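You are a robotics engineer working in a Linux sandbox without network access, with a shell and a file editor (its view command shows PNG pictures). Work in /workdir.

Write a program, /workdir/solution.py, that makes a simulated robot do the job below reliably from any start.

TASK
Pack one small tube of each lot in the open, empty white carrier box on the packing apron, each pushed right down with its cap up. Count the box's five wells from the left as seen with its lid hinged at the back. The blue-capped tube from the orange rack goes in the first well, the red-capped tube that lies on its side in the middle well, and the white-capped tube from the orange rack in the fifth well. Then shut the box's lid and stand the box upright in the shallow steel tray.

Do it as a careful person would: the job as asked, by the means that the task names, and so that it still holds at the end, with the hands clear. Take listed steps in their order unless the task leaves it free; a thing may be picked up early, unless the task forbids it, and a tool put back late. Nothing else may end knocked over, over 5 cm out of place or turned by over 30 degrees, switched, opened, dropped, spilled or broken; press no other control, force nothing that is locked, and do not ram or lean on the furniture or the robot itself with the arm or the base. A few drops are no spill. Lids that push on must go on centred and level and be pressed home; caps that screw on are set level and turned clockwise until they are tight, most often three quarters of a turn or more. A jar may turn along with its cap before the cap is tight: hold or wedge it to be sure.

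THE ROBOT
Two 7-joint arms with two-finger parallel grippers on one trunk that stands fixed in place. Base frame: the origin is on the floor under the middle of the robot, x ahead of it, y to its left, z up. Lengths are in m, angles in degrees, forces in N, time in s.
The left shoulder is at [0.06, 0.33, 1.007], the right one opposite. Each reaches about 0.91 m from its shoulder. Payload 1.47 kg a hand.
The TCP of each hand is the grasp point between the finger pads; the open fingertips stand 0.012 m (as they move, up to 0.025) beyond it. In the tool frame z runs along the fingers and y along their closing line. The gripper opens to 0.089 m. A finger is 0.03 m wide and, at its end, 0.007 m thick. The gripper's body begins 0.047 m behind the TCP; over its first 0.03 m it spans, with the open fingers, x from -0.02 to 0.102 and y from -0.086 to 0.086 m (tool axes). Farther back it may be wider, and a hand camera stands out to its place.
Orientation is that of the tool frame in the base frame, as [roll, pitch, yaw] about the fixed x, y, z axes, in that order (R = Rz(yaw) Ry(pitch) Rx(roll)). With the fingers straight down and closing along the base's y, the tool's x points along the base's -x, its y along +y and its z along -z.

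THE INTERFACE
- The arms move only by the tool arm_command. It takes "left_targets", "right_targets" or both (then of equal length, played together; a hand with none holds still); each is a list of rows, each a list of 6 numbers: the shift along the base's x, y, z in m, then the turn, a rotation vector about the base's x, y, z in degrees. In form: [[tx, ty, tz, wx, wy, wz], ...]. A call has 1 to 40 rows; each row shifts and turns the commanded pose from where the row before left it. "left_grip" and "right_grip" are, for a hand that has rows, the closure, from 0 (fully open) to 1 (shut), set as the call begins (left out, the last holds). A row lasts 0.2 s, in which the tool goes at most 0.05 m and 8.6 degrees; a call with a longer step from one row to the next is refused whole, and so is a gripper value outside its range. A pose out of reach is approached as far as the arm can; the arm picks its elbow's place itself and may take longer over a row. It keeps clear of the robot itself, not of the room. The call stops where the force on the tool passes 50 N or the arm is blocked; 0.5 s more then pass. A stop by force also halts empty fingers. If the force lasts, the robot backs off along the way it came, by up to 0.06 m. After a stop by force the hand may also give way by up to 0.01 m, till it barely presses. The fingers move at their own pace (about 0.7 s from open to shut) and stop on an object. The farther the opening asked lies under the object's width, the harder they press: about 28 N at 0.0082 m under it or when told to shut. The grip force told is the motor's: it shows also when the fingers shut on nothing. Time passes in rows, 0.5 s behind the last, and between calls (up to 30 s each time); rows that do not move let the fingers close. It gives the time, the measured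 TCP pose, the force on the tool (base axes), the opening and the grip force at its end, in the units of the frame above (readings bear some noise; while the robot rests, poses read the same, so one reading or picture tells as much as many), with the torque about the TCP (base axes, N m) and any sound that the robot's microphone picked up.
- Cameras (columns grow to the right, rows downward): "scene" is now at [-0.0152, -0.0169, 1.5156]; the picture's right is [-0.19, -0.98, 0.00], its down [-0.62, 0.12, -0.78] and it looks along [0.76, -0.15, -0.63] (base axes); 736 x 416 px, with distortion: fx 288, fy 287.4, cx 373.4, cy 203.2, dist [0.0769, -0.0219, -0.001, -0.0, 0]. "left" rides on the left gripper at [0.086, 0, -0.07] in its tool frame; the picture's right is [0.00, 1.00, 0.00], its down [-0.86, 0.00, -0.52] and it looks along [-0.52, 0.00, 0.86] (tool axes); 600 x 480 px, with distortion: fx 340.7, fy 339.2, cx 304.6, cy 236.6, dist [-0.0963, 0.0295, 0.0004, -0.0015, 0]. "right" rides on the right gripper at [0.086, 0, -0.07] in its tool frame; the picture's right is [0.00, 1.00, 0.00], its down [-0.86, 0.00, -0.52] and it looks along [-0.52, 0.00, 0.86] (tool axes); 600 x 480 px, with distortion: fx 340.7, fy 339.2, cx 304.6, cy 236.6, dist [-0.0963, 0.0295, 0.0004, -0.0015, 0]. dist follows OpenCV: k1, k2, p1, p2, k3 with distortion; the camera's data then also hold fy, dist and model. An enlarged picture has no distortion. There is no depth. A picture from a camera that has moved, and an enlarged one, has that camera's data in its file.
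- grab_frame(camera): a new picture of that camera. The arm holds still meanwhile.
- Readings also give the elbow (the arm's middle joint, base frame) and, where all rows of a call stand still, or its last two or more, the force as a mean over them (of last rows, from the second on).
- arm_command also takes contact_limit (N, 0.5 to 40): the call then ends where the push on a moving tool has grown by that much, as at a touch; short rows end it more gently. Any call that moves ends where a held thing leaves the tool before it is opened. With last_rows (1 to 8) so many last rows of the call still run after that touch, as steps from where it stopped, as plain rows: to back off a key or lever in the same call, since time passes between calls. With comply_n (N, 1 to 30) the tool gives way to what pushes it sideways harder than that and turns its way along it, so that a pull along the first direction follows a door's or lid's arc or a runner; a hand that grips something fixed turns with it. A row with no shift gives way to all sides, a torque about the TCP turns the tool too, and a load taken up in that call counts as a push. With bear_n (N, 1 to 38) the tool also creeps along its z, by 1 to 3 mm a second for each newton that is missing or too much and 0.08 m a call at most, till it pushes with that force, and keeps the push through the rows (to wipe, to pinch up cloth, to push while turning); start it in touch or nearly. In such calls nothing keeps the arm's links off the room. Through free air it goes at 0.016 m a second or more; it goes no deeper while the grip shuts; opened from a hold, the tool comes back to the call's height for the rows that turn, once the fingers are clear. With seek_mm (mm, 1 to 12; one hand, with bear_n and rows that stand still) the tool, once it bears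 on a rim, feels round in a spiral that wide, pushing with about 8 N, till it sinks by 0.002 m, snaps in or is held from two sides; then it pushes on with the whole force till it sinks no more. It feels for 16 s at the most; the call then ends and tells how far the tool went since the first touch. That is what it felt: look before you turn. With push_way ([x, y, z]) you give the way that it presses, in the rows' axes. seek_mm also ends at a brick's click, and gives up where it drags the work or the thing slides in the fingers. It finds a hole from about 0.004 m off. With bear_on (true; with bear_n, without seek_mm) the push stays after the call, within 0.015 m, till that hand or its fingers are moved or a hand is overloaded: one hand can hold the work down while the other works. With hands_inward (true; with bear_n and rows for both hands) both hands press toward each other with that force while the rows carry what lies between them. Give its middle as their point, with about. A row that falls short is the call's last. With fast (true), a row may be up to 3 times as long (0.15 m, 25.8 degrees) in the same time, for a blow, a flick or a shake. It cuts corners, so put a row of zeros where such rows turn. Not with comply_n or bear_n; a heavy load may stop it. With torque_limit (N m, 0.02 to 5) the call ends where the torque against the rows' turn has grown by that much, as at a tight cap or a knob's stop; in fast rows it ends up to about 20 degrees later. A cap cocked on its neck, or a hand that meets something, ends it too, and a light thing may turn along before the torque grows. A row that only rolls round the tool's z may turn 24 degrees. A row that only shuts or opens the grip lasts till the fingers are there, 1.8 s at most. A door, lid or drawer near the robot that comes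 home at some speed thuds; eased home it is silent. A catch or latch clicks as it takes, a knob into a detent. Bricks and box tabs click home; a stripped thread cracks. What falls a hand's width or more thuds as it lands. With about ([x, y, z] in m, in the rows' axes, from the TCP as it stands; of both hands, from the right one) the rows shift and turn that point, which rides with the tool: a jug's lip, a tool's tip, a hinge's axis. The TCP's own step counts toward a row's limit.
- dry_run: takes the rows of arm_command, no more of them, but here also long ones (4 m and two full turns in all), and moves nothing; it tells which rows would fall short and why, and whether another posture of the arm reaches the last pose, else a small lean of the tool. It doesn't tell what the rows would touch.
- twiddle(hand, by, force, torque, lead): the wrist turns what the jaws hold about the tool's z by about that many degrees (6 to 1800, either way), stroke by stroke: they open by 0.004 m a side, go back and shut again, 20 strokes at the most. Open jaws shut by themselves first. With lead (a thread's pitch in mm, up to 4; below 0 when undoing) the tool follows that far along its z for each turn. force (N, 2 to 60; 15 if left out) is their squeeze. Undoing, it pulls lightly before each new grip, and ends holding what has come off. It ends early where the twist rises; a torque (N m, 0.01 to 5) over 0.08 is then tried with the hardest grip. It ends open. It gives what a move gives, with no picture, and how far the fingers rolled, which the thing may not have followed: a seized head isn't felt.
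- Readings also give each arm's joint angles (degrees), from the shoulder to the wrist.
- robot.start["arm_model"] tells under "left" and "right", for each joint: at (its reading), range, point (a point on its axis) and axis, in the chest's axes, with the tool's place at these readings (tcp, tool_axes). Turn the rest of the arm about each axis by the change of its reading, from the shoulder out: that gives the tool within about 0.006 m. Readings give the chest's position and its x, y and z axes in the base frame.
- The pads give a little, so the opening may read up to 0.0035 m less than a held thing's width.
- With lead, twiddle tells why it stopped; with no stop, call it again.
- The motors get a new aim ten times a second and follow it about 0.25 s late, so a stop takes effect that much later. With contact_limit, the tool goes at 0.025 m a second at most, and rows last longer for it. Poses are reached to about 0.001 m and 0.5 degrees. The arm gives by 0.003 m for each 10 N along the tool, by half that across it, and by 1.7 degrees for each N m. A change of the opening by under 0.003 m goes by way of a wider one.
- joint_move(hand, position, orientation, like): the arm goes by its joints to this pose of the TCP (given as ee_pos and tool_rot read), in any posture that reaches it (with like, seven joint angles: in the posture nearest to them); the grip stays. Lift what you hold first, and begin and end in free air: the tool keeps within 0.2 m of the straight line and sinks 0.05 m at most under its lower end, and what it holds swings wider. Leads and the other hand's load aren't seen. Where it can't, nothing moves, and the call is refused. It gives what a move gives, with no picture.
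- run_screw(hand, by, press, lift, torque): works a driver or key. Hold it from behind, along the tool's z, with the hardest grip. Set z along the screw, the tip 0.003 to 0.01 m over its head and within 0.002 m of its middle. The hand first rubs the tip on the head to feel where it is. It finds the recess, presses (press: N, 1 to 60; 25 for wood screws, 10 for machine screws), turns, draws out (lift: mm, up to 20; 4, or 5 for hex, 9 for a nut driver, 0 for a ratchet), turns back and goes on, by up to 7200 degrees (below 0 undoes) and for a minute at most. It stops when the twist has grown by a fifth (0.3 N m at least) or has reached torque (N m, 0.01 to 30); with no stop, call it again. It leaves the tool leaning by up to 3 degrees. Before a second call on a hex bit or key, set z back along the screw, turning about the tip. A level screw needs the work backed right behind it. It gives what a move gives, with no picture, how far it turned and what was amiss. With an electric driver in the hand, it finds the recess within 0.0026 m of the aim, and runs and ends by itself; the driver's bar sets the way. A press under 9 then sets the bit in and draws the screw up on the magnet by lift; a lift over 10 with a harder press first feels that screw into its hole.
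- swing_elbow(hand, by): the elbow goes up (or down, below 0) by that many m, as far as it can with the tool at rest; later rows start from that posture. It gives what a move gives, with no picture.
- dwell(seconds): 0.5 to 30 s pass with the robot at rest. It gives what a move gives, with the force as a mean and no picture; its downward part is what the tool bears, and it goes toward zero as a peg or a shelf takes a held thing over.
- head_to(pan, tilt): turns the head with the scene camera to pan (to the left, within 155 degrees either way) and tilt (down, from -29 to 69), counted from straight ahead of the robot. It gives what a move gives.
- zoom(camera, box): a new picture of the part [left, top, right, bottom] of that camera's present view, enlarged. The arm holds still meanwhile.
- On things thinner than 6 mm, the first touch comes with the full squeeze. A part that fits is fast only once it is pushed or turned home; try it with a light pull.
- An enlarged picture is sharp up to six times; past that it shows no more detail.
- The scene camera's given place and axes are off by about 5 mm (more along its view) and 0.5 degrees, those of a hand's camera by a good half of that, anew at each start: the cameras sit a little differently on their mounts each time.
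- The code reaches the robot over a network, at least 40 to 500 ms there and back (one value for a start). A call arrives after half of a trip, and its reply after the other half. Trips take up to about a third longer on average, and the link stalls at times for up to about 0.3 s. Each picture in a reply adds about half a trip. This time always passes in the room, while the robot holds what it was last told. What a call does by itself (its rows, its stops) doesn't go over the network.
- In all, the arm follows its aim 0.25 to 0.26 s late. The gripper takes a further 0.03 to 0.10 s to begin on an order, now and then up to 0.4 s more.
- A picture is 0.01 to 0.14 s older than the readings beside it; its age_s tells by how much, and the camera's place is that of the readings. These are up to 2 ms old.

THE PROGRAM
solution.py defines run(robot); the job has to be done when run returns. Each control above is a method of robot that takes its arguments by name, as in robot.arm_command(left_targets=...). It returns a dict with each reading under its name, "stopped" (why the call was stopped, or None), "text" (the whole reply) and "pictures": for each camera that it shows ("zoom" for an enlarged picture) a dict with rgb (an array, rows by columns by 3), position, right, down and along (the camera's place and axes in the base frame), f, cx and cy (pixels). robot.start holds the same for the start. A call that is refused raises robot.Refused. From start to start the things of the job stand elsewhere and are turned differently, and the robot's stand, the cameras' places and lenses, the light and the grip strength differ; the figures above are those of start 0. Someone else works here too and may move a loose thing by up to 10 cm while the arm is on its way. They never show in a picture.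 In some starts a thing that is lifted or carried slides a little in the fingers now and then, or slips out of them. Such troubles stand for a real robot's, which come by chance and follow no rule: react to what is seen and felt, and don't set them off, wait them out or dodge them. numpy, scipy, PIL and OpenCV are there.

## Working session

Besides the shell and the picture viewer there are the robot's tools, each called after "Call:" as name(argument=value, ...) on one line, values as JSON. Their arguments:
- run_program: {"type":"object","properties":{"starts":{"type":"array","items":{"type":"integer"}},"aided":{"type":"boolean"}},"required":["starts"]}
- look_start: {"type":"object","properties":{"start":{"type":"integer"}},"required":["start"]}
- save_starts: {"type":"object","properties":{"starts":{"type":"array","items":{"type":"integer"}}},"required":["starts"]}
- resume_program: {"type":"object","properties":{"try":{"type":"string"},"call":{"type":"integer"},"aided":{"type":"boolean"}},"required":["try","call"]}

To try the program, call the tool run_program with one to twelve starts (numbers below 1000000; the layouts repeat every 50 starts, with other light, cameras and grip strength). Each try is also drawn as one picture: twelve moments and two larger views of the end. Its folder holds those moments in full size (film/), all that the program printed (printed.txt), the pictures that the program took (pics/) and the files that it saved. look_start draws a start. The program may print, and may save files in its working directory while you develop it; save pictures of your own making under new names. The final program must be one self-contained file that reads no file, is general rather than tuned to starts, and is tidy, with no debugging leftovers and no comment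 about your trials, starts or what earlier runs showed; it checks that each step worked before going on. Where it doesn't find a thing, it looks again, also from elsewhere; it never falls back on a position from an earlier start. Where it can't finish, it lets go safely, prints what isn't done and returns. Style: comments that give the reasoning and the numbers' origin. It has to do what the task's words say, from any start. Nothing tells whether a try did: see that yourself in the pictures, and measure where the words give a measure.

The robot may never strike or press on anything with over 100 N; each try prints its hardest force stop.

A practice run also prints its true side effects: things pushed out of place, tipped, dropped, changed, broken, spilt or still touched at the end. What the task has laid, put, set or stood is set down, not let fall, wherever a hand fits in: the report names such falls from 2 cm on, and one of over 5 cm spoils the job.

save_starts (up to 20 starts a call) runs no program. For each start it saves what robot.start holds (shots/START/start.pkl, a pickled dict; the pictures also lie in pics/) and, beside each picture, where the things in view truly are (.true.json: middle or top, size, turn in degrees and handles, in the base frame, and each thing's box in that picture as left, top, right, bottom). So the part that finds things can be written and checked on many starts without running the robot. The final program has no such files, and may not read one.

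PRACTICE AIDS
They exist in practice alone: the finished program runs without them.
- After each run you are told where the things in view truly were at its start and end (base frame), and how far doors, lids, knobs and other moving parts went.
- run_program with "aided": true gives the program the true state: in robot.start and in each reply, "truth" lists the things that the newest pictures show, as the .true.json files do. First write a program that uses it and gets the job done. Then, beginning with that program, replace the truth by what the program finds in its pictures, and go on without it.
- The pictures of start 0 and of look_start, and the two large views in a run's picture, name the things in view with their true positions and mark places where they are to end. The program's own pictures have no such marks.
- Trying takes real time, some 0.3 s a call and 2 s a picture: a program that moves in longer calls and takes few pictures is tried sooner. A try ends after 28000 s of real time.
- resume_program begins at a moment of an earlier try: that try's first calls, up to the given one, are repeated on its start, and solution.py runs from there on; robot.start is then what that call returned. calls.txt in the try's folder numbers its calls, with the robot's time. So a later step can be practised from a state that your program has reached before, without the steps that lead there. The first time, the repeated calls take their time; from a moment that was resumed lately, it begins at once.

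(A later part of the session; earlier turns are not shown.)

Call:
run_program(starts=[40,41,42,43,44,45,46,47,48,49])

```text
start 40: the program ran to its end; ended at 418 s after 264 calls; force stops 0; side effects: none; picture: runs/043_start40/film.png
truly, at the start (base frame, m): small tube middle [0.757, -0.186, 0.846], turned -90.0 degrees; first well of the carrier box in dial pocket 4 top [0.648, 0.074, 0.822], turned 146.0 degrees; racked small tube middle [0.757, -0.108, 0.846], turned -90.0 degrees; last well of the carrier box in dial pocket 4 top [0.598, 0.108, 0.822], turned 146.0 degrees; red-capped old-lot tube middle [0.653, 0.003, 0.826], turned 0.0 degrees; middle well of the carrier box in dial pocket 4 top [0.623, 0.091, 0.822], turned 146.0 degrees; box lid middle [0.613, 0.077, 0.883], turned to 120.0 degrees (shut 0.0, open 115.0); carrier box middle [0.623, 0.091, 0.845], turned 146.0 degrees; steel tray middle [0.678, -0.375, 0.828], turned -167.0 degrees
truly, at the end (base frame, m): small tube middle [0.708, -0.367, 0.849], turned -179.0 degrees; first well of the carrier box in dial pocket 4 top [0.707, -0.368, 0.826], turned -168.0 degrees; racked small tube middle [0.648, -0.381, 0.849], turned 164.0 degrees; last well of the carrier box in dial pocket 4 top [0.649, -0.381, 0.826], turned -168.0 degrees; red-capped old-lot tube middle [0.678, -0.373, 0.849], turned -93.0 degrees; middle well of the carrier box in dial pocket 4 top [0.678, -0.374, 0.826], turned -168.0 degrees; box lid middle [0.677, -0.372, 0.875], turned to 0.0 degrees (shut 0.0, open 115.0); carrier box middle [0.678, -0.374, 0.849], turned -168.0 degrees; steel tray middle [0.678, -0.375, 0.828], turned -167.0 degrees; print button middle [0.763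, -0.565, 0.9], slid to -0.0 (shut 0.0, open 0.004); index button middle [0.796, 0.463, 0.895], slid to -0.0 (shut 0.0, open 0.004); check button middle [0.796, 0.398, 0.895], slid to -0.0 (shut 0.0, open 0.004); reset button middle [0.796, 0.527, 0.895], slid to -0.0 (shut 0.0, open 0.004); emergency stop button middle [0.8, 0.591, 0.916], slid to 0.0 (shut 0.0, open 0.007); label printer middle [0.801, -0.535, 0.857], turned -90.0 degrees; printer lid middle [0.841, -0.535, 0.902], turned to -0.0 degrees (shut 0.0, open 105.0)
truly, parts that move: box lid turns from 0 (shut) to 115 (open) degrees: 120 at the start, -0 to 120.2 on the way, 0 at the end; check button slides from 0 (shut) to 4 (open) mm: -0 at the start, -0 to -0 on the way, -0 at the end; top drawer slides from 0 (shut) to 340 (open) mm: 0 at the start, 0 to 0 on the way, 0 at the end; check scale tare button slides from 0 (shut) to 2 (open) mm: -0 at the start, -0 to -0 on the way, -0 at the end; print button slides from 0 (shut) to 4 (open) mm: -0 at the start, -0 to -0 on the way, -0 at the end; printer lid turns from 0 (shut) to 105 (open) degrees: -0 at the start, -0 to -0 on the way, -0 at the end; box lid turns from 0 (shut) to 115 (open) degrees: 120 at the start, 120 to 120 on the way, 120 at the end; index button slides from 0 (shut) to 4 (open) mm: -0 at the start, -0 to -0 on the way, -0 at the end
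Done: the three tubes are packed, and the shut box stands in the tray.

start 41: the program ran to its end; ended at 518 s after 274 calls; force stops 0; side effects: none; picture: runs/043_start41/film.png
truly, at the start (base frame, m): small tube middle [0.757, -0.236, 0.846], turned -90.0 degrees; first well of the carrier box in dial pocket 4 top [0.614, 0.034, 0.822], turned 1.0 degrees; racked small tube middle [0.757, -0.158, 0.846], turned -90.0 degrees; last well of the carrier box in dial pocket 4 top [0.674, 0.035, 0.822], turned 1.0 degrees; red-capped old-lot tube middle [0.653, -0.047, 0.826], turned 0.0 degrees; box lid middle [0.644, 0.052, 0.883], turned to 120.0 degrees (shut 0.0, open 115.0); carrier box middle [0.644, 0.035, 0.845], turned 1.0 degrees; steel tray middle [0.631, -0.325, 0.828], turned -108.0 degrees
truly, at the end (base frame, m): small tube middle [0.642, -0.297, 0.849], turned -109.0 degrees; first well of the carrier box in dial pocket 4 top [0.641, -0.297, 0.826], turned -108.0 degrees; racked small tube middle [0.622, -0.353, 0.849], turned -122.0 degrees; last well of the carrier box in dial pocket 4 top [0.622, -0.354, 0.826], turned -108.0 degrees; red-capped old-lot tube middle [0.632, -0.325, 0.849], turned -35.0 degrees; middle well of the carrier box in dial pocket 4 top [0.632, -0.326, 0.826], turned -108.0 degrees; box lid middle [0.63, -0.325, 0.875], turned to 0.1 degrees (shut 0.0, open 115.0); carrier box middle [0.632, -0.326, 0.849], turned -108.0 degrees; steel tray middle [0.631, -0.325, 0.828], turned -108.0 degrees; reset button middle [0.796, 0.477, 0.895], slid to -0.0 (shut 0.0, open 0.004); index button middle [0.796, 0.413, 0.895], slid to -0.0 (shut 0.0, open 0.004); emergency stop button middle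 [0.8, 0.541, 0.916], slid to 0.0 (shut 0.0, open 0.007); print button middle [0.763, -0.615, 0.9], slid to -0.0 (shut 0.0, open 0.004); check button middle [0.796, 0.348, 0.895], slid to -0.0 (shut 0.0, open 0.004); label printer middle [0.801, -0.585, 0.857], turned -90.0 degrees; printer lid middle [0.841, -0.585, 0.902], turned to -0.0 degrees (shut 0.0, open 105.0)
truly, parts that move: box lid turns from 0 (shut) to 115 (open) degrees: 120 at the start, -0 to 120.2 on the way, 0.1 at the end; check button slides from 0 (shut) to 4 (open) mm: -0 at the start, -0 to -0 on the way, -0 at the end; index button slides from 0 (shut) to 4 (open) mm: -0 at the start, -0 to -0 on the way, -0 at the end; print button slides from 0 (shut) to 4 (open) mm: -0 at the start, -0 to -0 on the way, -0 at the end; printer lid turns from 0 (shut) to 105 (open) degrees: -0 at the start, -0 to -0 on the way, -0 at the end; check scale tare button slides from 0 (shut) to 2 (open) mm: -0 at the start, -0 to -0 on the way, -0 at the end; box lid turns from 0 (shut) to 115 (open) degrees: 120 at the start, 120 to 120 on the way, 120 at the end; top drawer slides from 0 (shut) to 340 (open) mm: 0 at the start, 0 to 0 on the way, 0 at the end
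Done: the three tubes are packed, and the shut box stands in the tray.

start 42: the program ran to its end; ended at 432 s after 269 calls; force stops 0; side effects: none; picture: runs/043_start42/film.png
truly, at the start (base frame, m): small tube middle [0.757, -0.236, 0.846], turned -90.0 degrees; first well of the carrier box in dial pocket 4 top [0.639, 0.116, 0.822], turned -103.0 degrees; racked small tube middle [0.757, -0.158, 0.846], turned -90.0 degrees; last well of the carrier box in dial pocket 4 top [0.625, 0.058, 0.822], turned -103.0 degrees; red-capped old-lot tube middle [0.653, -0.047, 0.826], turned 0.0 degrees; middle well of the carrier box in dial pocket 4 top [0.632, 0.087, 0.822], turned -103.0 degrees; box lid middle [0.649, 0.083, 0.883], turned to 120.0 degrees (shut 0.0, open 115.0); carrier box middle [0.632, 0.087, 0.845], turned -103.0 degrees; steel tray middle [0.542, -0.157, 0.828], turned 13.0 degrees
truly, at the end (base frame, m): small tube middle [0.571, -0.151, 0.849], turned -165.0 degrees; first well of the carrier box in dial pocket 4 top [0.57, -0.151, 0.826], turned -166.0 degrees; racked small tube middle [0.513, -0.165, 0.849], turned 179.0 degrees; last well of the carrier box in dial pocket 4 top [0.512, -0.165, 0.826], turned -166.0 degrees; red-capped old-lot tube middle [0.54, -0.158, 0.849], turned -88.0 degrees; middle well of the carrier box in dial pocket 4 top [0.541, -0.158, 0.826], turned -166.0 degrees; box lid middle [0.541, -0.156, 0.875], turned to 0.0 degrees (shut 0.0, open 115.0); carrier box middle [0.541, -0.158, 0.849], turned -166.0 degrees; steel tray middle [0.542, -0.157, 0.828], turned 13.0 degrees; reset button middle [0.796, 0.477, 0.895], slid to -0.0 (shut 0.0, open 0.004); index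 button middle [0.796, 0.413, 0.895], slid to -0.0 (shut 0.0, open 0.004); emergency stop button middle [0.8, 0.541, 0.916], slid to 0.0 (shut 0.0, open 0.007); print button middle [0.763, -0.615, 0.9], slid to -0.0 (shut 0.0, open 0.004); check button middle [0.796, 0.348, 0.895], slid to -0.0 (shut 0.0, open 0.004); label printer middle [0.801, -0.585, 0.857], turned -90.0 degrees; printer lid middle [0.841, -0.585, 0.902], turned to -0.0 degrees (shut 0.0, open 105.0)
truly, parts that move: box lid turns from 0 (shut) to 115 (open) degrees: 120 at the start, -0 to 120.2 on the way, 0 at the end; check button slides from 0 (shut) to 4 (open) mm: -0 at the start, -0 to -0 on the way, -0 at the end; index button slides from 0 (shut) to 4 (open) mm: -0 at the start, -0 to -0 on the way, -0 at the end; print button slides from 0 (shut) to 4 (open) mm: -0 at the start, -0 to -0 on the way, -0 at the end; printer lid turns from 0 (shut) to 105 (open) degrees: -0 at the start, -0 to -0 on the way, -0 at the end; check scale tare button slides from 0 (shut) to 2 (open) mm: -0 at the start, -0 to -0 on the way, -0 at the end; top drawer slides from 0 (shut) to 340 (open) mm: 0 at the start, 0 to 0 on the way, 0 at the end; feeder switch turns from 0 (shut) to 90 (open) degrees: 0 at the start, 0 to 0 on the way, 0 at the end
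Done: the three tubes are packed, and the shut box stands in the tray.

start 43: the program ran to its end; ended at 424 s after 268 calls; force stops 0; side effects: none; picture: runs/043_start43/film.png
truly, at the start (base frame, m): small tube middle [0.707, -0.136, 0.846], turned -90.0 degrees; first well of the carrier box in dial pocket 4 top [0.583, 0.176, 0.822], turned 43.0 degrees; racked small tube middle [0.707, -0.058, 0.846], turned -90.0 degrees; last well of the carrier box in dial pocket 4 top [0.627, 0.217, 0.822], turned 43.0 degrees; red-capped old-lot tube middle [0.603, 0.053, 0.826], turned 0.0 degrees; middle well of the carrier box in dial pocket 4 top [0.605, 0.197, 0.822], turned 43.0 degrees; box lid middle [0.593, 0.209, 0.883], turned to 120.0 degrees (shut 0.0, open 115.0); carrier box middle [0.605, 0.197, 0.845], turned 43.0 degrees; steel tray middle [0.505, -0.113, 0.828], turned -113.0 degrees; print button middle [0.713, -0.515, 0.9], slid to -0.0 (shut 0.0, open 0.004); label printer middle [0.751, -0.485, 0.857], turned -90.0 degrees; label printer cord middle [0.745, -0.623, 0.831]
truly, at the end (base frame, m): small tube middle [0.518, -0.085, 0.849], turned -132.0 degrees; first well of the carrier box in dial pocket 4 top [0.518, -0.085, 0.826], turned -114.0 degrees; racked small tube middle [0.493, -0.141, 0.849], turned -125.0 degrees; last well of the carrier box in dial pocket 4 top [0.493, -0.14, 0.826], turned -114.0 degrees; red-capped old-lot tube middle [0.505, -0.113, 0.849], turned -39.0 degrees; middle well of the carrier box in dial pocket 4 top [0.506, -0.113, 0.826], turned -114.0 degrees; box lid middle [0.504, -0.112, 0.875], turned to 0.0 degrees (shut 0.0, open 115.0); carrier box middle [0.506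, -0.113, 0.849], turned -114.0 degrees; steel tray middle [0.505, -0.113, 0.828], turned -113.0 degrees; print button middle [0.713, -0.515, 0.9], slid to -0.0 (shut 0.0, open 0.004); check button middle [0.746, 0.448, 0.895], slid to -0.0 (shut 0.0, open 0.004); index button middle [0.746, 0.513, 0.895], slid to -0.0 (shut 0.0, open 0.004); reset button middle [0.746, 0.577, 0.895], slid to -0.0 (shut 0.0, open 0.004); label printer middle [0.751, -0.485, 0.857], turned -90.0 degrees; printer lid middle [0.791, -0.485, 0.902], turned to -0.0 degrees (shut 0.0, open 105.0); emergency stop button middle [0.75, 0.641, 0.916], slid to 0.0 (shut 0.0, open 0.007)
truly, parts that move: box lid turns from 0 (shut) to 115 (open) degrees: 120 at the start, -0 to 120.3 on the way, 0 at the end; print button slides from 0 (shut) to 4 (open) mm: -0 at the start, -0 to -0 on the way, -0 at the end; top drawer slides from 0 (shut) to 340 (open) mm: 0 at the start, 0 to 0 on the way, 0 at the end; check scale tare button slides from 0 (shut) to 2 (open) mm: -0 at the start, -0 to -0 on the way, -0 at the end; printer lid turns from 0 (shut) to 105 (open) degrees: -0 at the start, -0 to -0 on the way, -0 at the end; check button slides from 0 (shut) to 4 (open) mm: -0 at the start, -0 to -0 on the way, -0 at the end; gauge needle turns from 0 (shut) to 270 (open) degrees: 162 at the start, 162 to 162 on the way, 162 at the end; emergency stop button slides from 0 (shut) to 7 (open) mm: 0 at the start, 0 to 0 on the way, 0 at the end
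Done: the three tubes are packed, and the shut box stands in the tray.

start 44: the program ran to its end; ended at 405 s after 274 calls; force stops 0; side effects: none; picture: runs/043_start44/film.png
truly, at the start (base frame, m): small tube middle [0.757, -0.186, 0.846], turned -90.0 degrees; first well of the carrier box in dial pocket 4 top [0.687, 0.081, 0.822], turned 160.0 degrees; racked small tube middle [0.757, -0.108, 0.846], turned -90.0 degrees; last well of the carrier box in dial pocket 4 top [0.631, 0.101, 0.822], turned 160.0 degrees; red-capped old-lot tube middle [0.653, 0.003, 0.826], turned 0.0 degrees; middle well of the carrier box in dial pocket 4 top [0.659, 0.091, 0.822], turned 160.0 degrees; box lid middle [0.653, 0.075, 0.883], turned to 120.0 degrees (shut 0.0, open 115.0); carrier box middle [0.659, 0.091, 0.845], turned 160.0 degrees; steel tray middle [0.541, -0.088, 0.828], turned 169.0 degrees
truly, at the end (base frame, m): small tube middle [0.571, -0.092, 0.849], turned 158.0 degrees; first well of the carrier box in dial pocket 4 top [0.571, -0.093, 0.826], turned 169.0 degrees; racked small tube middle [0.512, -0.081, 0.849], turned 141.0 degrees; last well of the carrier box in dial pocket 4 top [0.512, -0.081, 0.826], turned 169.0 degrees; red-capped old-lot tube middle [0.541, -0.087, 0.849], turned -117.0 degrees; middle well of the carrier box in dial pocket 4 top [0.541, -0.087, 0.826], turned 169.0 degrees; box lid middle [0.542, -0.085, 0.875], turned to 0.0 degrees (shut 0.0, open 115.0); carrier box middle [0.541, -0.087, 0.849], turned 169.0 degrees; steel tray middle [0.541, -0.088, 0.828], turned 169.0 degrees; print button middle [0.763, -0.565, 0.9], slid to -0.0 (shut 0.0, open 0.004); index button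 middle [0.796, 0.463, 0.895], slid to -0.0 (shut 0.0, open 0.004); check button middle [0.796, 0.398, 0.895], slid to -0.0 (shut 0.0, open 0.004); reset button middle [0.796, 0.527, 0.895], slid to -0.0 (shut 0.0, open 0.004); emergency stop button middle [0.8, 0.591, 0.916], slid to 0.0 (shut 0.0, open 0.007); label printer middle [0.801, -0.535, 0.857], turned -90.0 degrees; printer lid middle [0.841, -0.535, 0.902], turned to -0.0 degrees (shut 0.0, open 105.0)
truly, parts that move: box lid turns from 0 (shut) to 115 (open) degrees: 120 at the start, -0 to 120.3 on the way, 0 at the end; check button slides from 0 (shut) to 4 (open) mm: -0 at the start, -0 to -0 on the way, -0 at the end; top drawer slides from 0 (shut) to 340 (open) mm: 0 at the start, 0 to 0 on the way, 0 at the end; check scale tare button slides from 0 (shut) to 2 (open) mm: -0 at the start, -0 to -0 on the way, -0 at the end; print button slides from 0 (shut) to 4 (open) mm: -0 at the start, -0 to -0 on the way, -0 at the end; printer lid turns from 0 (shut) to 105 (open) degrees: -0 at the start, -0 to -0 on the way, -0 at the end; box lid turns from 0 (shut) to 115 (open) degrees: 120 at the start, 120 to 120 on the way, 120 at the end; box lid turns from 0 (shut) to 115 (open) degrees: -0 at the start, -0 to -0 on the way, -0 at the end
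Done: the three tubes are packed, and the shut box stands in the tray.

start 45: the program ran to its end; ended at 633 s after 359 calls; force stops 0; side effects: none; picture: runs/043_start45/film.png
truly, at the start (base frame, m): small tube middle [0.757, -0.236, 0.846], turned -90.0 degrees; first well of the carrier box in dial pocket 4 top [0.703, 0.089, 0.822], turned -165.0 degrees; racked small tube middle [0.757, -0.158, 0.846], turned -90.0 degrees; last well of the carrier box in dial pocket 4 top [0.645, 0.073, 0.822], turned -165.0 degrees; red-capped old-lot tube middle [0.653, -0.047, 0.826], turned 0.0 degrees; middle well of the carrier box in dial pocket 4 top [0.674, 0.081, 0.822], turned -165.0 degrees; box lid middle [0.678, 0.064, 0.883], turned to 120.0 degrees (shut 0.0, open 115.0); carrier box middle [0.674, 0.081, 0.845], turned -165.0 degrees; steel tray middle [0.511, -0.226, 0.828], turned -113.0 degrees; check button middle [0.796, 0.348, 0.895], slid to -0.0 (shut 0.0, open 0.004)
truly, at the end (base frame, m): small tube middle [0.522, -0.199, 0.849], turned -8.0 degrees; first well of the carrier box in dial pocket 4 top [0.523, -0.198, 0.826], turned -113.0 degrees; racked small tube middle [0.499, -0.254, 0.849], turned -129.0 degrees; last well of the carrier box in dial pocket 4 top [0.499, -0.254, 0.826], turned -113.0 degrees; red-capped old-lot tube middle [0.511, -0.226, 0.849], turned -39.0 degrees; middle well of the carrier box in dial pocket 4 top [0.511, -0.226, 0.826], turned -113.0 degrees; box lid middle [0.509, -0.225, 0.875], turned to 0.1 degrees (shut 0.0, open 115.0); carrier box middle [0.511, -0.226, 0.849], turned -113.0 degrees; steel tray middle [0.511, -0.226, 0.828], turned -113.0 degrees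; reset button middle [0.796, 0.477, 0.895], slid to -0.0 (shut 0.0, open 0.004); index button middle [0.796, 0.413, 0.895], slid to -0.0 (shut 0.0, open 0.004); emergency stop button middle [0.8, 0.541, 0.916], slid to 0.0 (shut 0.0, open 0.007); print button middle [0.763, -0.615, 0.9], slid to -0.0 (shut 0.0, open 0.004); check button middle [0.796, 0.348, 0.895], slid to -0.0 (shut 0.0, open 0.004); label printer middle [0.801, -0.585, 0.857], turned -90.0 degrees; printer lid middle [0.841, -0.585, 0.902], turned to -0.0 degrees (shut 0.0, open 105.0)
truly, parts that move: box lid turns from 0 (shut) to 115 (open) degrees: 120 at the start, -0 to 120.3 on the way, 0.1 at the end; check button slides from 0 (shut) to 4 (open) mm: -0 at the start, -0 to -0 on the way, -0 at the end; index button slides from 0 (shut) to 4 (open) mm: -0 at the start, -0 to -0 on the way, -0 at the end; print button slides from 0 (shut) to 4 (open) mm: -0 at the start, -0 to -0 on the way, -0 at the end; printer lid turns from 0 (shut) to 105 (open) degrees: -0 at the start, -0 to -0 on the way, -0 at the end; check scale tare button slides from 0 (shut) to 2 (open) mm: -0 at the start, -0 to -0 on the way, -0 at the end; box lid turns from 0 (shut) to 115 (open) degrees: 120 at the start, 120 to 120 on the way, 120 at the end; top drawer slides from 0 (shut) to 340 (open) mm: 0 at the start, 0 to 0 on the way, 0 at the end
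Trouble: the right hand lost what it held
Done: the three tubes are packed, and the shut box stands in the tray.

start 46: the program ran to its end; ended at 556 s after 365 calls; force stops 0; side effects: none; picture: runs/043_start46/film.png
truly, at the start (base frame, m): small tube middle [0.807, -0.186, 0.846], turned -90.0 degrees; first well of the carrier box in dial pocket 4 top [0.699, 0.128, 0.822], turned -144.0 degrees; racked small tube middle [0.807, -0.108, 0.846], turned -90.0 degrees; last well of the carrier box in dial pocket 4 top [0.651, 0.093, 0.822], turned -144.0 degrees; red-capped old-lot tube middle [0.703, 0.003, 0.826], turned 0.0 degrees; middle well of the carrier box in dial pocket 4 top [0.675, 0.111, 0.822], turned -144.0 degrees; box lid middle [0.685, 0.097, 0.883], turned to 120.0 degrees (shut 0.0, open 115.0); carrier box middle [0.675, 0.111, 0.845], turned -144.0 degrees; steel tray middle [0.578, -0.277, 0.828], turned -179.0 degrees; print button middle [0.813, -0.565, 0.9], slid to -0.0 (shut 0.0, open 0.004); reject bin middle [0.765, -0.86, 0.855], turned -94.0 degrees; label printer cord middle [0.845, -0.673, 0.831]
truly, at the end (base frame, m): small tube middle [0.609, -0.276, 0.849], turned 172.0 degrees; first well of the carrier box in dial pocket 4 top [0.608, -0.277, 0.826], turned -179.0 degrees; racked small tube middle [0.548, -0.278, 0.849], turned 155.0 degrees; last well of the carrier box in dial pocket 4 top [0.548, -0.278, 0.826], turned -179.0 degrees; red-capped old-lot tube middle [0.579, -0.277, 0.849], turned -119.0 degrees; middle well of the carrier box in dial pocket 4 top [0.578, -0.277, 0.826], turned -179.0 degrees; box lid middle [0.578, -0.275, 0.875], turned to 0.0 degrees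 (shut 0.0, open 115.0); carrier box middle [0.578, -0.277, 0.849], turned -179.0 degrees; steel tray middle [0.578, -0.277, 0.828], turned -179.0 degrees; index button middle [0.846, 0.463, 0.895], slid to -0.0 (shut 0.0, open 0.004); check button middle [0.846, 0.398, 0.895], slid to -0.0 (shut 0.0, open 0.004); reset button middle [0.846, 0.527, 0.895], slid to -0.0 (shut 0.0, open 0.004); emergency stop button middle [0.85, 0.591, 0.916], slid to 0.0 (shut 0.0, open 0.007); label printer middle [0.851, -0.535, 0.857], turned -90.0 degrees; printer lid middle [0.891, -0.535, 0.902], turned to -0.0 degrees (shut 0.0, open 105.0)
truly, parts that move: box lid turns from 0 (shut) to 115 (open) degrees: 120 at the start, -0 to 120.3 on the way, 0 at the end; print button slides from 0 (shut) to 4 (open) mm: -0 at the start, -0 to -0 on the way, -0 at the end; printer lid turns from 0 (shut) to 105 (open) degrees: -0 at the start, -0 to -0 on the way, -0 at the end; box lid turns from 0 (shut) to 115 (open) degrees: 120 at the start, 120 to 120 on the way, 120 at the end; top drawer slides from 0 (shut) to 340 (open) mm: 0 at the start, 0 to 0 on the way, 0 at the end; check button slides from 0 (shut) to 4 (open) mm: -0 at the start, -0 to -0 on the way, -0 at the end; index button slides from 0 (shut) to 4 (open) mm: -0 at the start, -0 to -0 on the way, -0 at the end; box lid turns from 0 (shut) to 115 (open) degrees: -0 at the start, -0 to -0 on the way, -0 at the end
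Trouble: the left hand lost what it held
Done: the three tubes are packed, and the shut box stands in the tray.

start 47: the program ran to its end; ended at 561 s after 291 calls; force stops 0; side effects: none; picture: runs/043_start47/film.png
truly, at the start (base frame, m): small tube middle [0.807, -0.186, 0.846], turned -90.0 degrees; first well of the carrier box in dial pocket 4 top [0.707, 0.097, 0.822], turned -36.0 degrees; racked small tube middle [0.807, -0.108, 0.846], turned -90.0 degrees; last well of the carrier box in dial pocket 4 top [0.755, 0.062, 0.822], turned -36.0 degrees; red-capped old-lot tube middle [0.703, 0.003, 0.826], turned 0.0 degrees; middle well of the carrier box in dial pocket 4 top [0.731, 0.08, 0.822], turned -36.0 degrees; box lid middle [0.741, 0.094, 0.883], turned to 120.0 degrees (shut 0.0, open 115.0); carrier box middle [0.731, 0.08, 0.845], turned -36.0 degrees; steel tray middle [0.609, 0.009, 0.828], turned 63.0 degrees; print button middle [0.813, -0.565, 0.9], slid to -0.0 (shut 0.0, open 0.004); reject bin middle [0.765, -0.86, 0.855], turned -94.0 degrees
truly, at the end (base frame, m): small tube middle [0.623, 0.034, 0.849], turned -130.0 degrees; first well of the carrier box in dial pocket 4 top [0.623, 0.034, 0.826], turned -117.0 degrees; racked small tube middle [0.596, -0.019, 0.849], turned -140.0 degrees; last well of the carrier box in dial pocket 4 top [0.596, -0.019, 0.826], turned -117.0 degrees; red-capped old-lot tube middle [0.61, 0.008, 0.849], turned -38.0 degrees; middle well of the carrier box in dial pocket 4 top [0.609, 0.007, 0.826], turned -117.0 degrees; box lid middle [0.607, 0.008, 0.875], turned to 0.0 degrees (shut 0.0, open 115.0); carrier box middle [0.609, 0.007, 0.849],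 turned -117.0 degrees; steel tray middle [0.609, 0.009, 0.828], turned 63.0 degrees; index button middle [0.846, 0.463, 0.895], slid to -0.0 (shut 0.0, open 0.004); check button middle [0.846, 0.398, 0.895], slid to -0.0 (shut 0.0, open 0.004); reset button middle [0.846, 0.527, 0.895], slid to -0.0 (shut 0.0, open 0.004); emergency stop button middle [0.85, 0.591, 0.916], slid to 0.0 (shut 0.0, open 0.007); label printer middle [0.851, -0.535, 0.857], turned -90.0 degrees; printer lid middle [0.891, -0.535, 0.902], turned to -0.0 degrees (shut 0.0, open 105.0)
truly, parts that move: box lid turns from 0 (shut) to 115 (open) degrees: 120 at the start, -0 to 120.8 on the way, 0 at the end; print button slides from 0 (shut) to 4 (open) mm: -0 at the start, -0 to -0 on the way, -0 at the end; printer lid turns from 0 (shut) to 105 (open) degrees: -0 at the start, -0 to -0 on the way, -0 at the end; box lid turns from 0 (shut) to 115 (open) degrees: 120 at the start, 120 to 120 on the way, 120 at the end; top drawer slides from 0 (shut) to 340 (open) mm: 0 at the start, 0 to 0 on the way, 0 at the end; box lid turns from 0 (shut) to 115 (open) degrees: -0 at the start, -0 to -0 on the way, -0 at the end; check button slides from 0 (shut) to 4 (open) mm: -0 at the start, -0 to -0 on the way, -0 at the end; index button slides from 0 (shut) to 4 (open) mm: -0 at the start, -0 to -0 on the way, -0 at the end
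Done: the three tubes are packed, and the shut box stands in the tray.

start 48: the program ran to its end; ended at 649 s after 414 calls; force stops 0; side effects: none; picture: runs/043_start48/film.png
truly, at the start (base frame, m): small tube middle [0.757, -0.186, 0.846], turned -90.0 degrees; first well of the carrier box in dial pocket 4 top [0.652, 0.106, 0.822], turned -33.0 degrees; racked small tube middle [0.757, -0.108, 0.846], turned -90.0 degrees; last well of the carrier box in dial pocket 4 top [0.702, 0.074, 0.822], turned -33.0 degrees; red-capped old-lot tube middle [0.653, 0.003, 0.826], turned 0.0 degrees; middle well of the carrier box in dial pocket 4 top [0.677, 0.09, 0.822], turned -33.0 degrees; box lid middle [0.686, 0.104, 0.883], turned to 120.0 degrees (shut 0.0, open 115.0); carrier box middle [0.677, 0.09, 0.845], turned -33.0 degrees; steel tray middle [0.6, -0.263, 0.828], turned 64.0 degrees; top drawer middle [0.592, 0.14, 0.655], slid to 0.0 (shut 0.0, open 0.34)
truly, at the end (base frame, m): small tube middle [0.617, -0.236, 0.849], turned -139.0 degrees; first well of the carrier box in dial pocket 4 top [0.617, -0.236, 0.826], turned -116.0 degrees; racked small tube middle [0.59, -0.29, 0.849], turned -160.0 degrees; last well of the carrier box in dial pocket 4 top [0.59, -0.29, 0.826], turned -116.0 degrees; red-capped old-lot tube middle [0.604, -0.263, 0.849], turned -136.0 degrees; middle well of the carrier box in dial pocket 4 top [0.603, -0.263, 0.826], turned -116.0 degrees; box lid middle [0.601, -0.262, 0.875], turned to 0.1 degrees (shut 0.0, open 115.0); carrier box middle [0.603, -0.263, 0.849], turned -116.0 degrees; steel tray middle [0.6, -0.263, 0.828], turned 64.0 degrees; print button middle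 [0.763, -0.565, 0.9], slid to -0.0 (shut 0.0, open 0.004); index button middle [0.795, 0.463, 0.895], slid to -0.0 (shut 0.0, open 0.004); check button middle [0.795, 0.399, 0.895], slid to -0.0 (shut 0.0, open 0.004); reset button middle [0.795, 0.527, 0.895], slid to -0.0 (shut 0.0, open 0.004); emergency stop button middle [0.8, 0.591, 0.916], slid to 0.0 (shut 0.0, open 0.007); label printer middle [0.801, -0.535, 0.857], turned -90.0 degrees; printer lid middle [0.841, -0.535, 0.902], turned to -0.0 degrees (shut 0.0, open 105.0)
truly, parts that move: box lid turns from 0 (shut) to 115 (open) degrees: 120 at the start, -0 to 120.3 on the way, 0.1 at the end; top drawer slides from 0 (shut) to 340 (open) mm: 0 at the start, 0 to 0 on the way, 0 at the end; check button slides from 0 (shut) to 4 (open) mm: -0 at the start, -0 to -0 on the way, -0 at the end; check scale tare button slides from 0 (shut) to 2 (open) mm: -0 at the start, -0 to -0 on the way, -0 at the end; print button slides from 0 (shut) to 4 (open) mm: -0 at the start, -0 to -0 on the way, -0 at the end; printer lid turns from 0 (shut) to 105 (open) degrees: -0 at the start, -0 to -0 on the way, -0 at the end; box lid turns from 0 (shut) to 115 (open) degrees: 120 at the start, 120 to 120 on the way, 120 at the end; box lid turns from 0 (shut) to 115 (open) degrees: -0 at the start, -0 to -0 on the way, -0 at the end
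Trouble: the right hand lost what it held
Trouble: the left arm was stopped: stopped in row 1 (right hand): the held thing left the tool; the commanded pose is now the measured one
Trouble: the right hand lost what it held
Done: the three tubes are packed, and the shut box stands in the tray.

start 49: the program ran to its end; ended at 528 s after 360 calls; force stops 0; side effects: none; picture: runs/043_start49/film.png
truly, at the start (base frame, m): small tube middle [0.707, -0.236, 0.846], turned -90.0 degrees; first well of the carrier box in dial pocket 4 top [0.649, 0.021, 0.822], turned 133.0 degrees; racked small tube middle [0.707, -0.158, 0.846], turned -90.0 degrees; last well of the carrier box in dial pocket 4 top [0.609, 0.065, 0.822], turned 133.0 degrees; red-capped old-lot tube middle [0.603, -0.047, 0.826], turned 0.0 degrees; middle well of the carrier box in dial pocket 4 top [0.629, 0.043, 0.822], turned 133.0 degrees; box lid middle [0.616, 0.031, 0.883], turned to 120.0 degrees (shut 0.0, open 115.0); carrier box middle [0.629, 0.043, 0.845], turned 133.0 degrees; steel tray middle [0.596, -0.381, 0.828], turned -53.0 degrees; print button middle [0.713, -0.615, 0.9], slid to -0.0 (shut 0.0, open 0.004)
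truly, at the end (base frame, m): small tube middle [0.615, -0.404, 0.849], turned 126.0 degrees; first well of the carrier box in dial pocket 4 top [0.615, -0.403, 0.826], turned 127.0 degrees; racked small tube middle [0.579, -0.355, 0.849], turned 109.0 degrees; last well of the carrier box in dial pocket 4 top [0.579, -0.355, 0.826], turned 127.0 degrees; red-capped old-lot tube middle [0.596, -0.379, 0.849], turned -152.0 degrees; middle well of the carrier box in dial pocket 4 top [0.597, -0.379, 0.826], turned 127.0 degrees; box lid middle [0.599, -0.378, 0.875], turned to 0.0 degrees (shut 0.0, open 115.0); carrier box middle [0.597, -0.379, 0.849], turned 127.0 degrees; steel tray middle [0.596, -0.381, 0.828], turned -53.0 degrees; reset button middle [0.745, 0.477, 0.895], slid to -0.0 (shut 0.0, open 0.004); index button middle [0.745, 0.413, 0.895], slid to -0.0 (shut 0.0, open 0.004); print button middle [0.713, -0.615, 0.9], slid to -0.0 (shut 0.0, open 0.004); check button middle [0.745, 0.349, 0.895], slid to -0.0 (shut 0.0, open 0.004); label printer middle [0.751, -0.585, 0.857], turned -90.0 degrees; printer lid middle [0.791, -0.585, 0.902], turned to -0.0 degrees (shut 0.0, open 105.0); hood light switch middle [0.836, 0.477, 0.901], turned to 90.0 degrees (shut 0.0, open 90.0)
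truly, parts that move: box lid turns from 0 (shut) to 115 (open) degrees: 120 at the start, -0 to 120.3 on the way, 0 at the end; print button slides from 0 (shut) to 4 (open) mm: -0 at the start, -0 to -0 on the way, -0 at the end; top drawer slides from 0 (shut) to 340 (open) mm: 0 at the start, 0 to 0 on the way, 0 at the end; check scale tare button slides from 0 (shut) to 2 (open) mm: -0 at the start, -0 to -0 on the way, -0 at the end; check button slides from 0 (shut) to 4 (open) mm: -0 at the start, -0 to -0 on the way, -0 at the end; index button slides from 0 (shut) to 4 (open) mm: -0 at the start, -0 to -0 on the way, -0 at the end; gauge needle turns from 0 (shut) to 270 (open) degrees: 162 at the start, 162 to 162 on the way, 162 at the end; printer lid turns from 0 (shut) to 105 (open) degrees: -0 at the start, -0 to -0 on the way, -0 at the end
Trouble: the left hand lost what it held
Done: the three tubes are packed, and the shut box stands in the tray.
```

```bash
cd /workdir && cmp solution.py dev/final_v3.py && echo same && wc -l solution.py && ls -d runs/043* && for d in runs/043_start4*; do echo "== $d"; ls $d; cat $d/printed.txt | tail -n 15; done; cat dev/around.py
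```

```text
same
1756 solution.py
runs/043_start40
runs/043_start41
runs/043_start42
runs/043_start43
runs/043_start44
runs/043_start45
runs/043_start46
runs/043_start47
runs/043_start48
runs/043_start49
== runs/043_start40
calls.txt
film
film.png
pics
printed.txt
solution.py
Done: the three tubes are packed, and the shut box stands in the tray.
== runs/043_start41
calls.txt
film
film.png
pics
printed.txt
solution.py
Done: the three tubes are packed, and the shut box stands in the tray.
== runs/043_start42
calls.txt
film
film.png
pics
printed.txt
solution.py
Done: the three tubes are packed, and the shut box stands in the tray.
== runs/043_start43
calls.txt
film
film.png
pics
printed.txt
solution.py
Done: the three tubes are packed, and the shut box stands in the tray.
== runs/043_start44
calls.txt
film
film.png
pics
printed.txt
solution.py
Done: the three tubes are packed, and the shut box stands in the tray.
== runs/043_start45
calls.txt
film
film.png
pics
printed.txt
solution.py
Trouble: the right hand lost what it held
Done: the three tubes are packed, and the shut box stands in the tray.
== runs/043_start46
calls.txt
film
film.png
pics
printed.txt
solution.py
Trouble: the left hand lost what it held
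Done: the three tubes are packed, and the shut box stands in the tray.
== runs/043_start47
calls.txt
film
film.png
pics
printed.txt
solution.py
Done: the three tubes are packed, and the shut box stands in the tray.
== runs/043_start48
calls.txt
film
film.png
pics
printed.txt
solution.py
Trouble: the right hand lost what it held
Trouble: the left arm was stopped: stopped in row 1 (right hand): the held thing left the tool; the commanded pose is now the measured one
Trouble: the right hand lost what it held
Done: the three tubes are packed, and the shut box stands in the tray.
== runs/043_start49
calls.txt
film
film.png
pics
printed.txt
solution.py
Trouble: the left hand lost what it held
Done: the three tubes are packed, and the shut box stands in the tray.
"""Pictures around each fresh survey (after a trouble) of unaided runs."""
import sys; sys.path.insert(0,'/workdir/dev')
from data import *
ims=[]
for r in sys.argv[1].split(','):
    d='/workdir/runs/'+r
    fs=[f for f in sorted(glob.glob(d+'/pics/*.png'),key=lambda f:int(os.path.basename(f).split('_')[0])) if not os.path.basename(f).startswith('000_')]
    ks=[k for k,f in enumerate(fs) if f.endswith('_left.png') and int(os.path.basename(f).split('_')[0])>60]
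    print(r,[os.path.basename(fs[k]) for k in ks])
    for k in ks[:int(sys.argv[2])]:
        for f in fs[k-2:k+2]: ims.append(label(cv2.imread(f)[...,::-1],r+' '+os.path.basename(f)))
sheet(ims,4,width=1800)
```

```bash
cd /workdir && for s in 45 46 48 49; do echo "== $s"; cmp solution.py runs/043_start$s/solution.py && echo same-prog; head -n 2 runs/043_start$s/calls.txt | cut -c1-200; grep -n -i -E "left the tool|stopped" runs/043_start$s/calls.txt | cut -c1-260 | head -n 30; wc -l runs/043_start$s/calls.txt; done; grep -n "def sheet" -A14 dev/data.py; python3 dev/around.py 043_start45,043_start46,043_start48,043_start49 3
```

```text
== 45
same-prog
1 0.9 s arm_command
2 5.9 s joint_move
359 runs/043_start45/calls.txt
== 46
same-prog
1 0.8 s arm_command
2 5.3 s joint_move
365 runs/043_start46/calls.txt
== 48
same-prog
1 0.8 s arm_command
2 5.7 s joint_move
414 runs/043_start48/calls.txt
== 49
same-prog
1 0.8 s arm_command
2 5.3 s joint_move
360 runs/043_start49/calls.txt
13:def sheet(ims,cols,out='/tmp/m.png',width=1800):
14-    H=max(i.shape[0] for i in ims); W=max(i.shape[1] for i in ims); rows=(len(ims)+cols-1)//cols
15-    M=np.zeros((rows*H,cols*W,3),np.uint8)
16-    for k,i in enumerate(ims):
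17-        r,c=divmod(k,cols); M[r*H:r*H+i.shape[0],c*W:c*W+i.shape[1]]=i if i.ndim==3 else i[...,None]
18-    s=min(1,width/M.shape[1])
19-    if s<1: M=cv2.resize(M,None,fx=s,fy=s,interpolation=cv2.INTER_AREA)
20-    cv2.imwrite(out,M[...,::-1])
21-def label(im,t):
22-    im=np.ascontiguousarray(im).copy(); cv2.putText(im,t,(4,20),0,0.65,(0,255,0),2); return im
23-if __name__=='__main__':
24-    import re
25-    ims=[label(data(l)['rgb'],l['run'][:3]+'/'+l['run'][9:]+' '+l['tag']+' '+os.path.basename(l['file'])[:3]) for r in runs(sys.argv[1]) for l in load(r) if re.fullmatch(sys.argv[2],l['tag'])]
26-    a=int(sys.argv[4]) if len(sys.argv)>4 else 0; n=int(sys.argv[5]) if len(sys.argv)>5 else 16
27-    print(len(ims)); sheet(ims[a:a+n],int(sys.argv[3]))
043_start45 ['108_left.png']
043_start46 ['191_left.png']
043_start48 ['184_left.png', '305_left.png']
043_start49 ['190_left.png']
```

```bash
cd /workdir && grep -n "was stopped" -B25 -A12 solution.py | sed -n 1,140p
```

```text
292-        return 0.648 - np.hypot(along, across)
293-
294-    def berth(self, tcp, axes):
295-        """How far the hand and wrist are from what they have to shun, at a pose."""
296-        return clearance(tcp + hand_shape(OPEN) @ axes.T, self.shunned)
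297-
298-    def reaches(self, *poses):
299-        # The margins are twice the arm model's error, and a sixth of a right angle.
300-        return all(abs(self.twist(p)) < 162 and min(self.slack(p.tcp, p.axes), self.berth(p.tcp, p.axes)) > 0.012
301-                   for p in poses)
302-
303-    def send(self, rows, width=None, touch=None):
304-        """Play rows; tells whether they ended at a touch of that many N."""
305-        for k in range(0, len(rows), 40):
306-            call = {f"{self.name}_targets": np.array(rows[k:k + 40], float).tolist()}
307-            if width is not None:
308-                call[f"{self.name}_grip"] = float(np.clip(1 - width / OPEN, 0, 1))
309-            if touch is not None:
310-                call["contact_limit"] = touch
311-            stop = self.link.call("arm_command", **call)["stopped"] or ""
312-            # The pads give by 0.0035 m at most, so fingers that close farther are empty.
313-            if self.holds is not None and ("left the tool" in stop or self.opening < self.holds - 0.0045):
314-                self.holds = None
315-                raise Trouble(f"the {self.name} hand lost what it held")
316-            if stop and (touch is None or "as was asked" not in stop):
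317:                raise Trouble(f"the {self.name} arm was stopped: {stop}")
318-            if stop:
319-                return True
320-        return False
321-
322-    def grip(self, thickness, squeeze):
323-        self.send([np.zeros(6)], max(0.0, thickness - squeeze))
324-        if not thickness - 0.004 < self.opening < thickness + 0.002:
325-            raise Trouble(f"the {self.name} fingers stopped at {self.opening:.4f} m, not {thickness} m")
326-        self.holds = self.opening
327-
328-    def release(self, width):
329-        self.holds = None
--
396-        """The joints to pass on the way to these, or None if the direct way will do.
397-
398-        Joints that all turn evenly can swing the hand 0.2 m out toward the machine. Then the middle
399-        of the way is drawn back, till it has a berth of 0.04 m or as wide a one as can be had.
400-        """
401-        middle = (self.joints + end) / 2
402-        tcp, axes, _ = self.arm.forward(middle)
403-
404-        def berth(by):
405-            sweep = np.vstack([np.linspace(self.joints, by, 9), np.linspace(by, end, 9)])
406-            return min(0.04, *(self.berth(*self.arm.forward(joints)[:2]) for joints in sweep))
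407-
408-        drawn = (self.arm.follow(middle, tcp + [-back, 0, back / 3], axes) for back in (0.06, 0.12, 0.18))
409-        best = max([middle] + [joints for joints in drawn if joints is not None], key=berth)
410-        return None if best is middle else best
411-
412-    def joint_move(self, tcp, axes, joints):
413-        """Tells whether the robot found a way there."""
414-        like = {} if joints is None else {"like": joints.tolist()}
415-        angles = Rotation.from_matrix(axes).as_euler("xyz", degrees=True).tolist()
416-        try:
417-            reply = self.link.call("joint_move", hand=self.name, position=tcp.tolist(), orientation=angles, **like)
418-        except Trouble:
419-            return False
420-        if reply["stopped"]:
421:            raise Trouble(f"the {self.name} arm was stopped: {reply['stopped']}")
422-        return True
423-
424-    def swing_to(self, pose, *then):
425-        """Go by the joints to a pose, in a posture that suits the poses after it."""
426-        _, joints = self.posture(pose, *then)
427-        by = None if joints is None else self.detour(joints)
428-        passed = by is None or self.joint_move(*self.arm.forward(by)[:2], by)
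429-        if not (passed and self.joint_move(pose.tcp, pose.axes, joints)):
430-            self.go(pose)  # where it finds no way by the joints, the straight one may still do
431-
432-    def over(self, pose):
433-        """A place for changing the posture near a pose: a move by the joints may sink by 0.05 m."""
```

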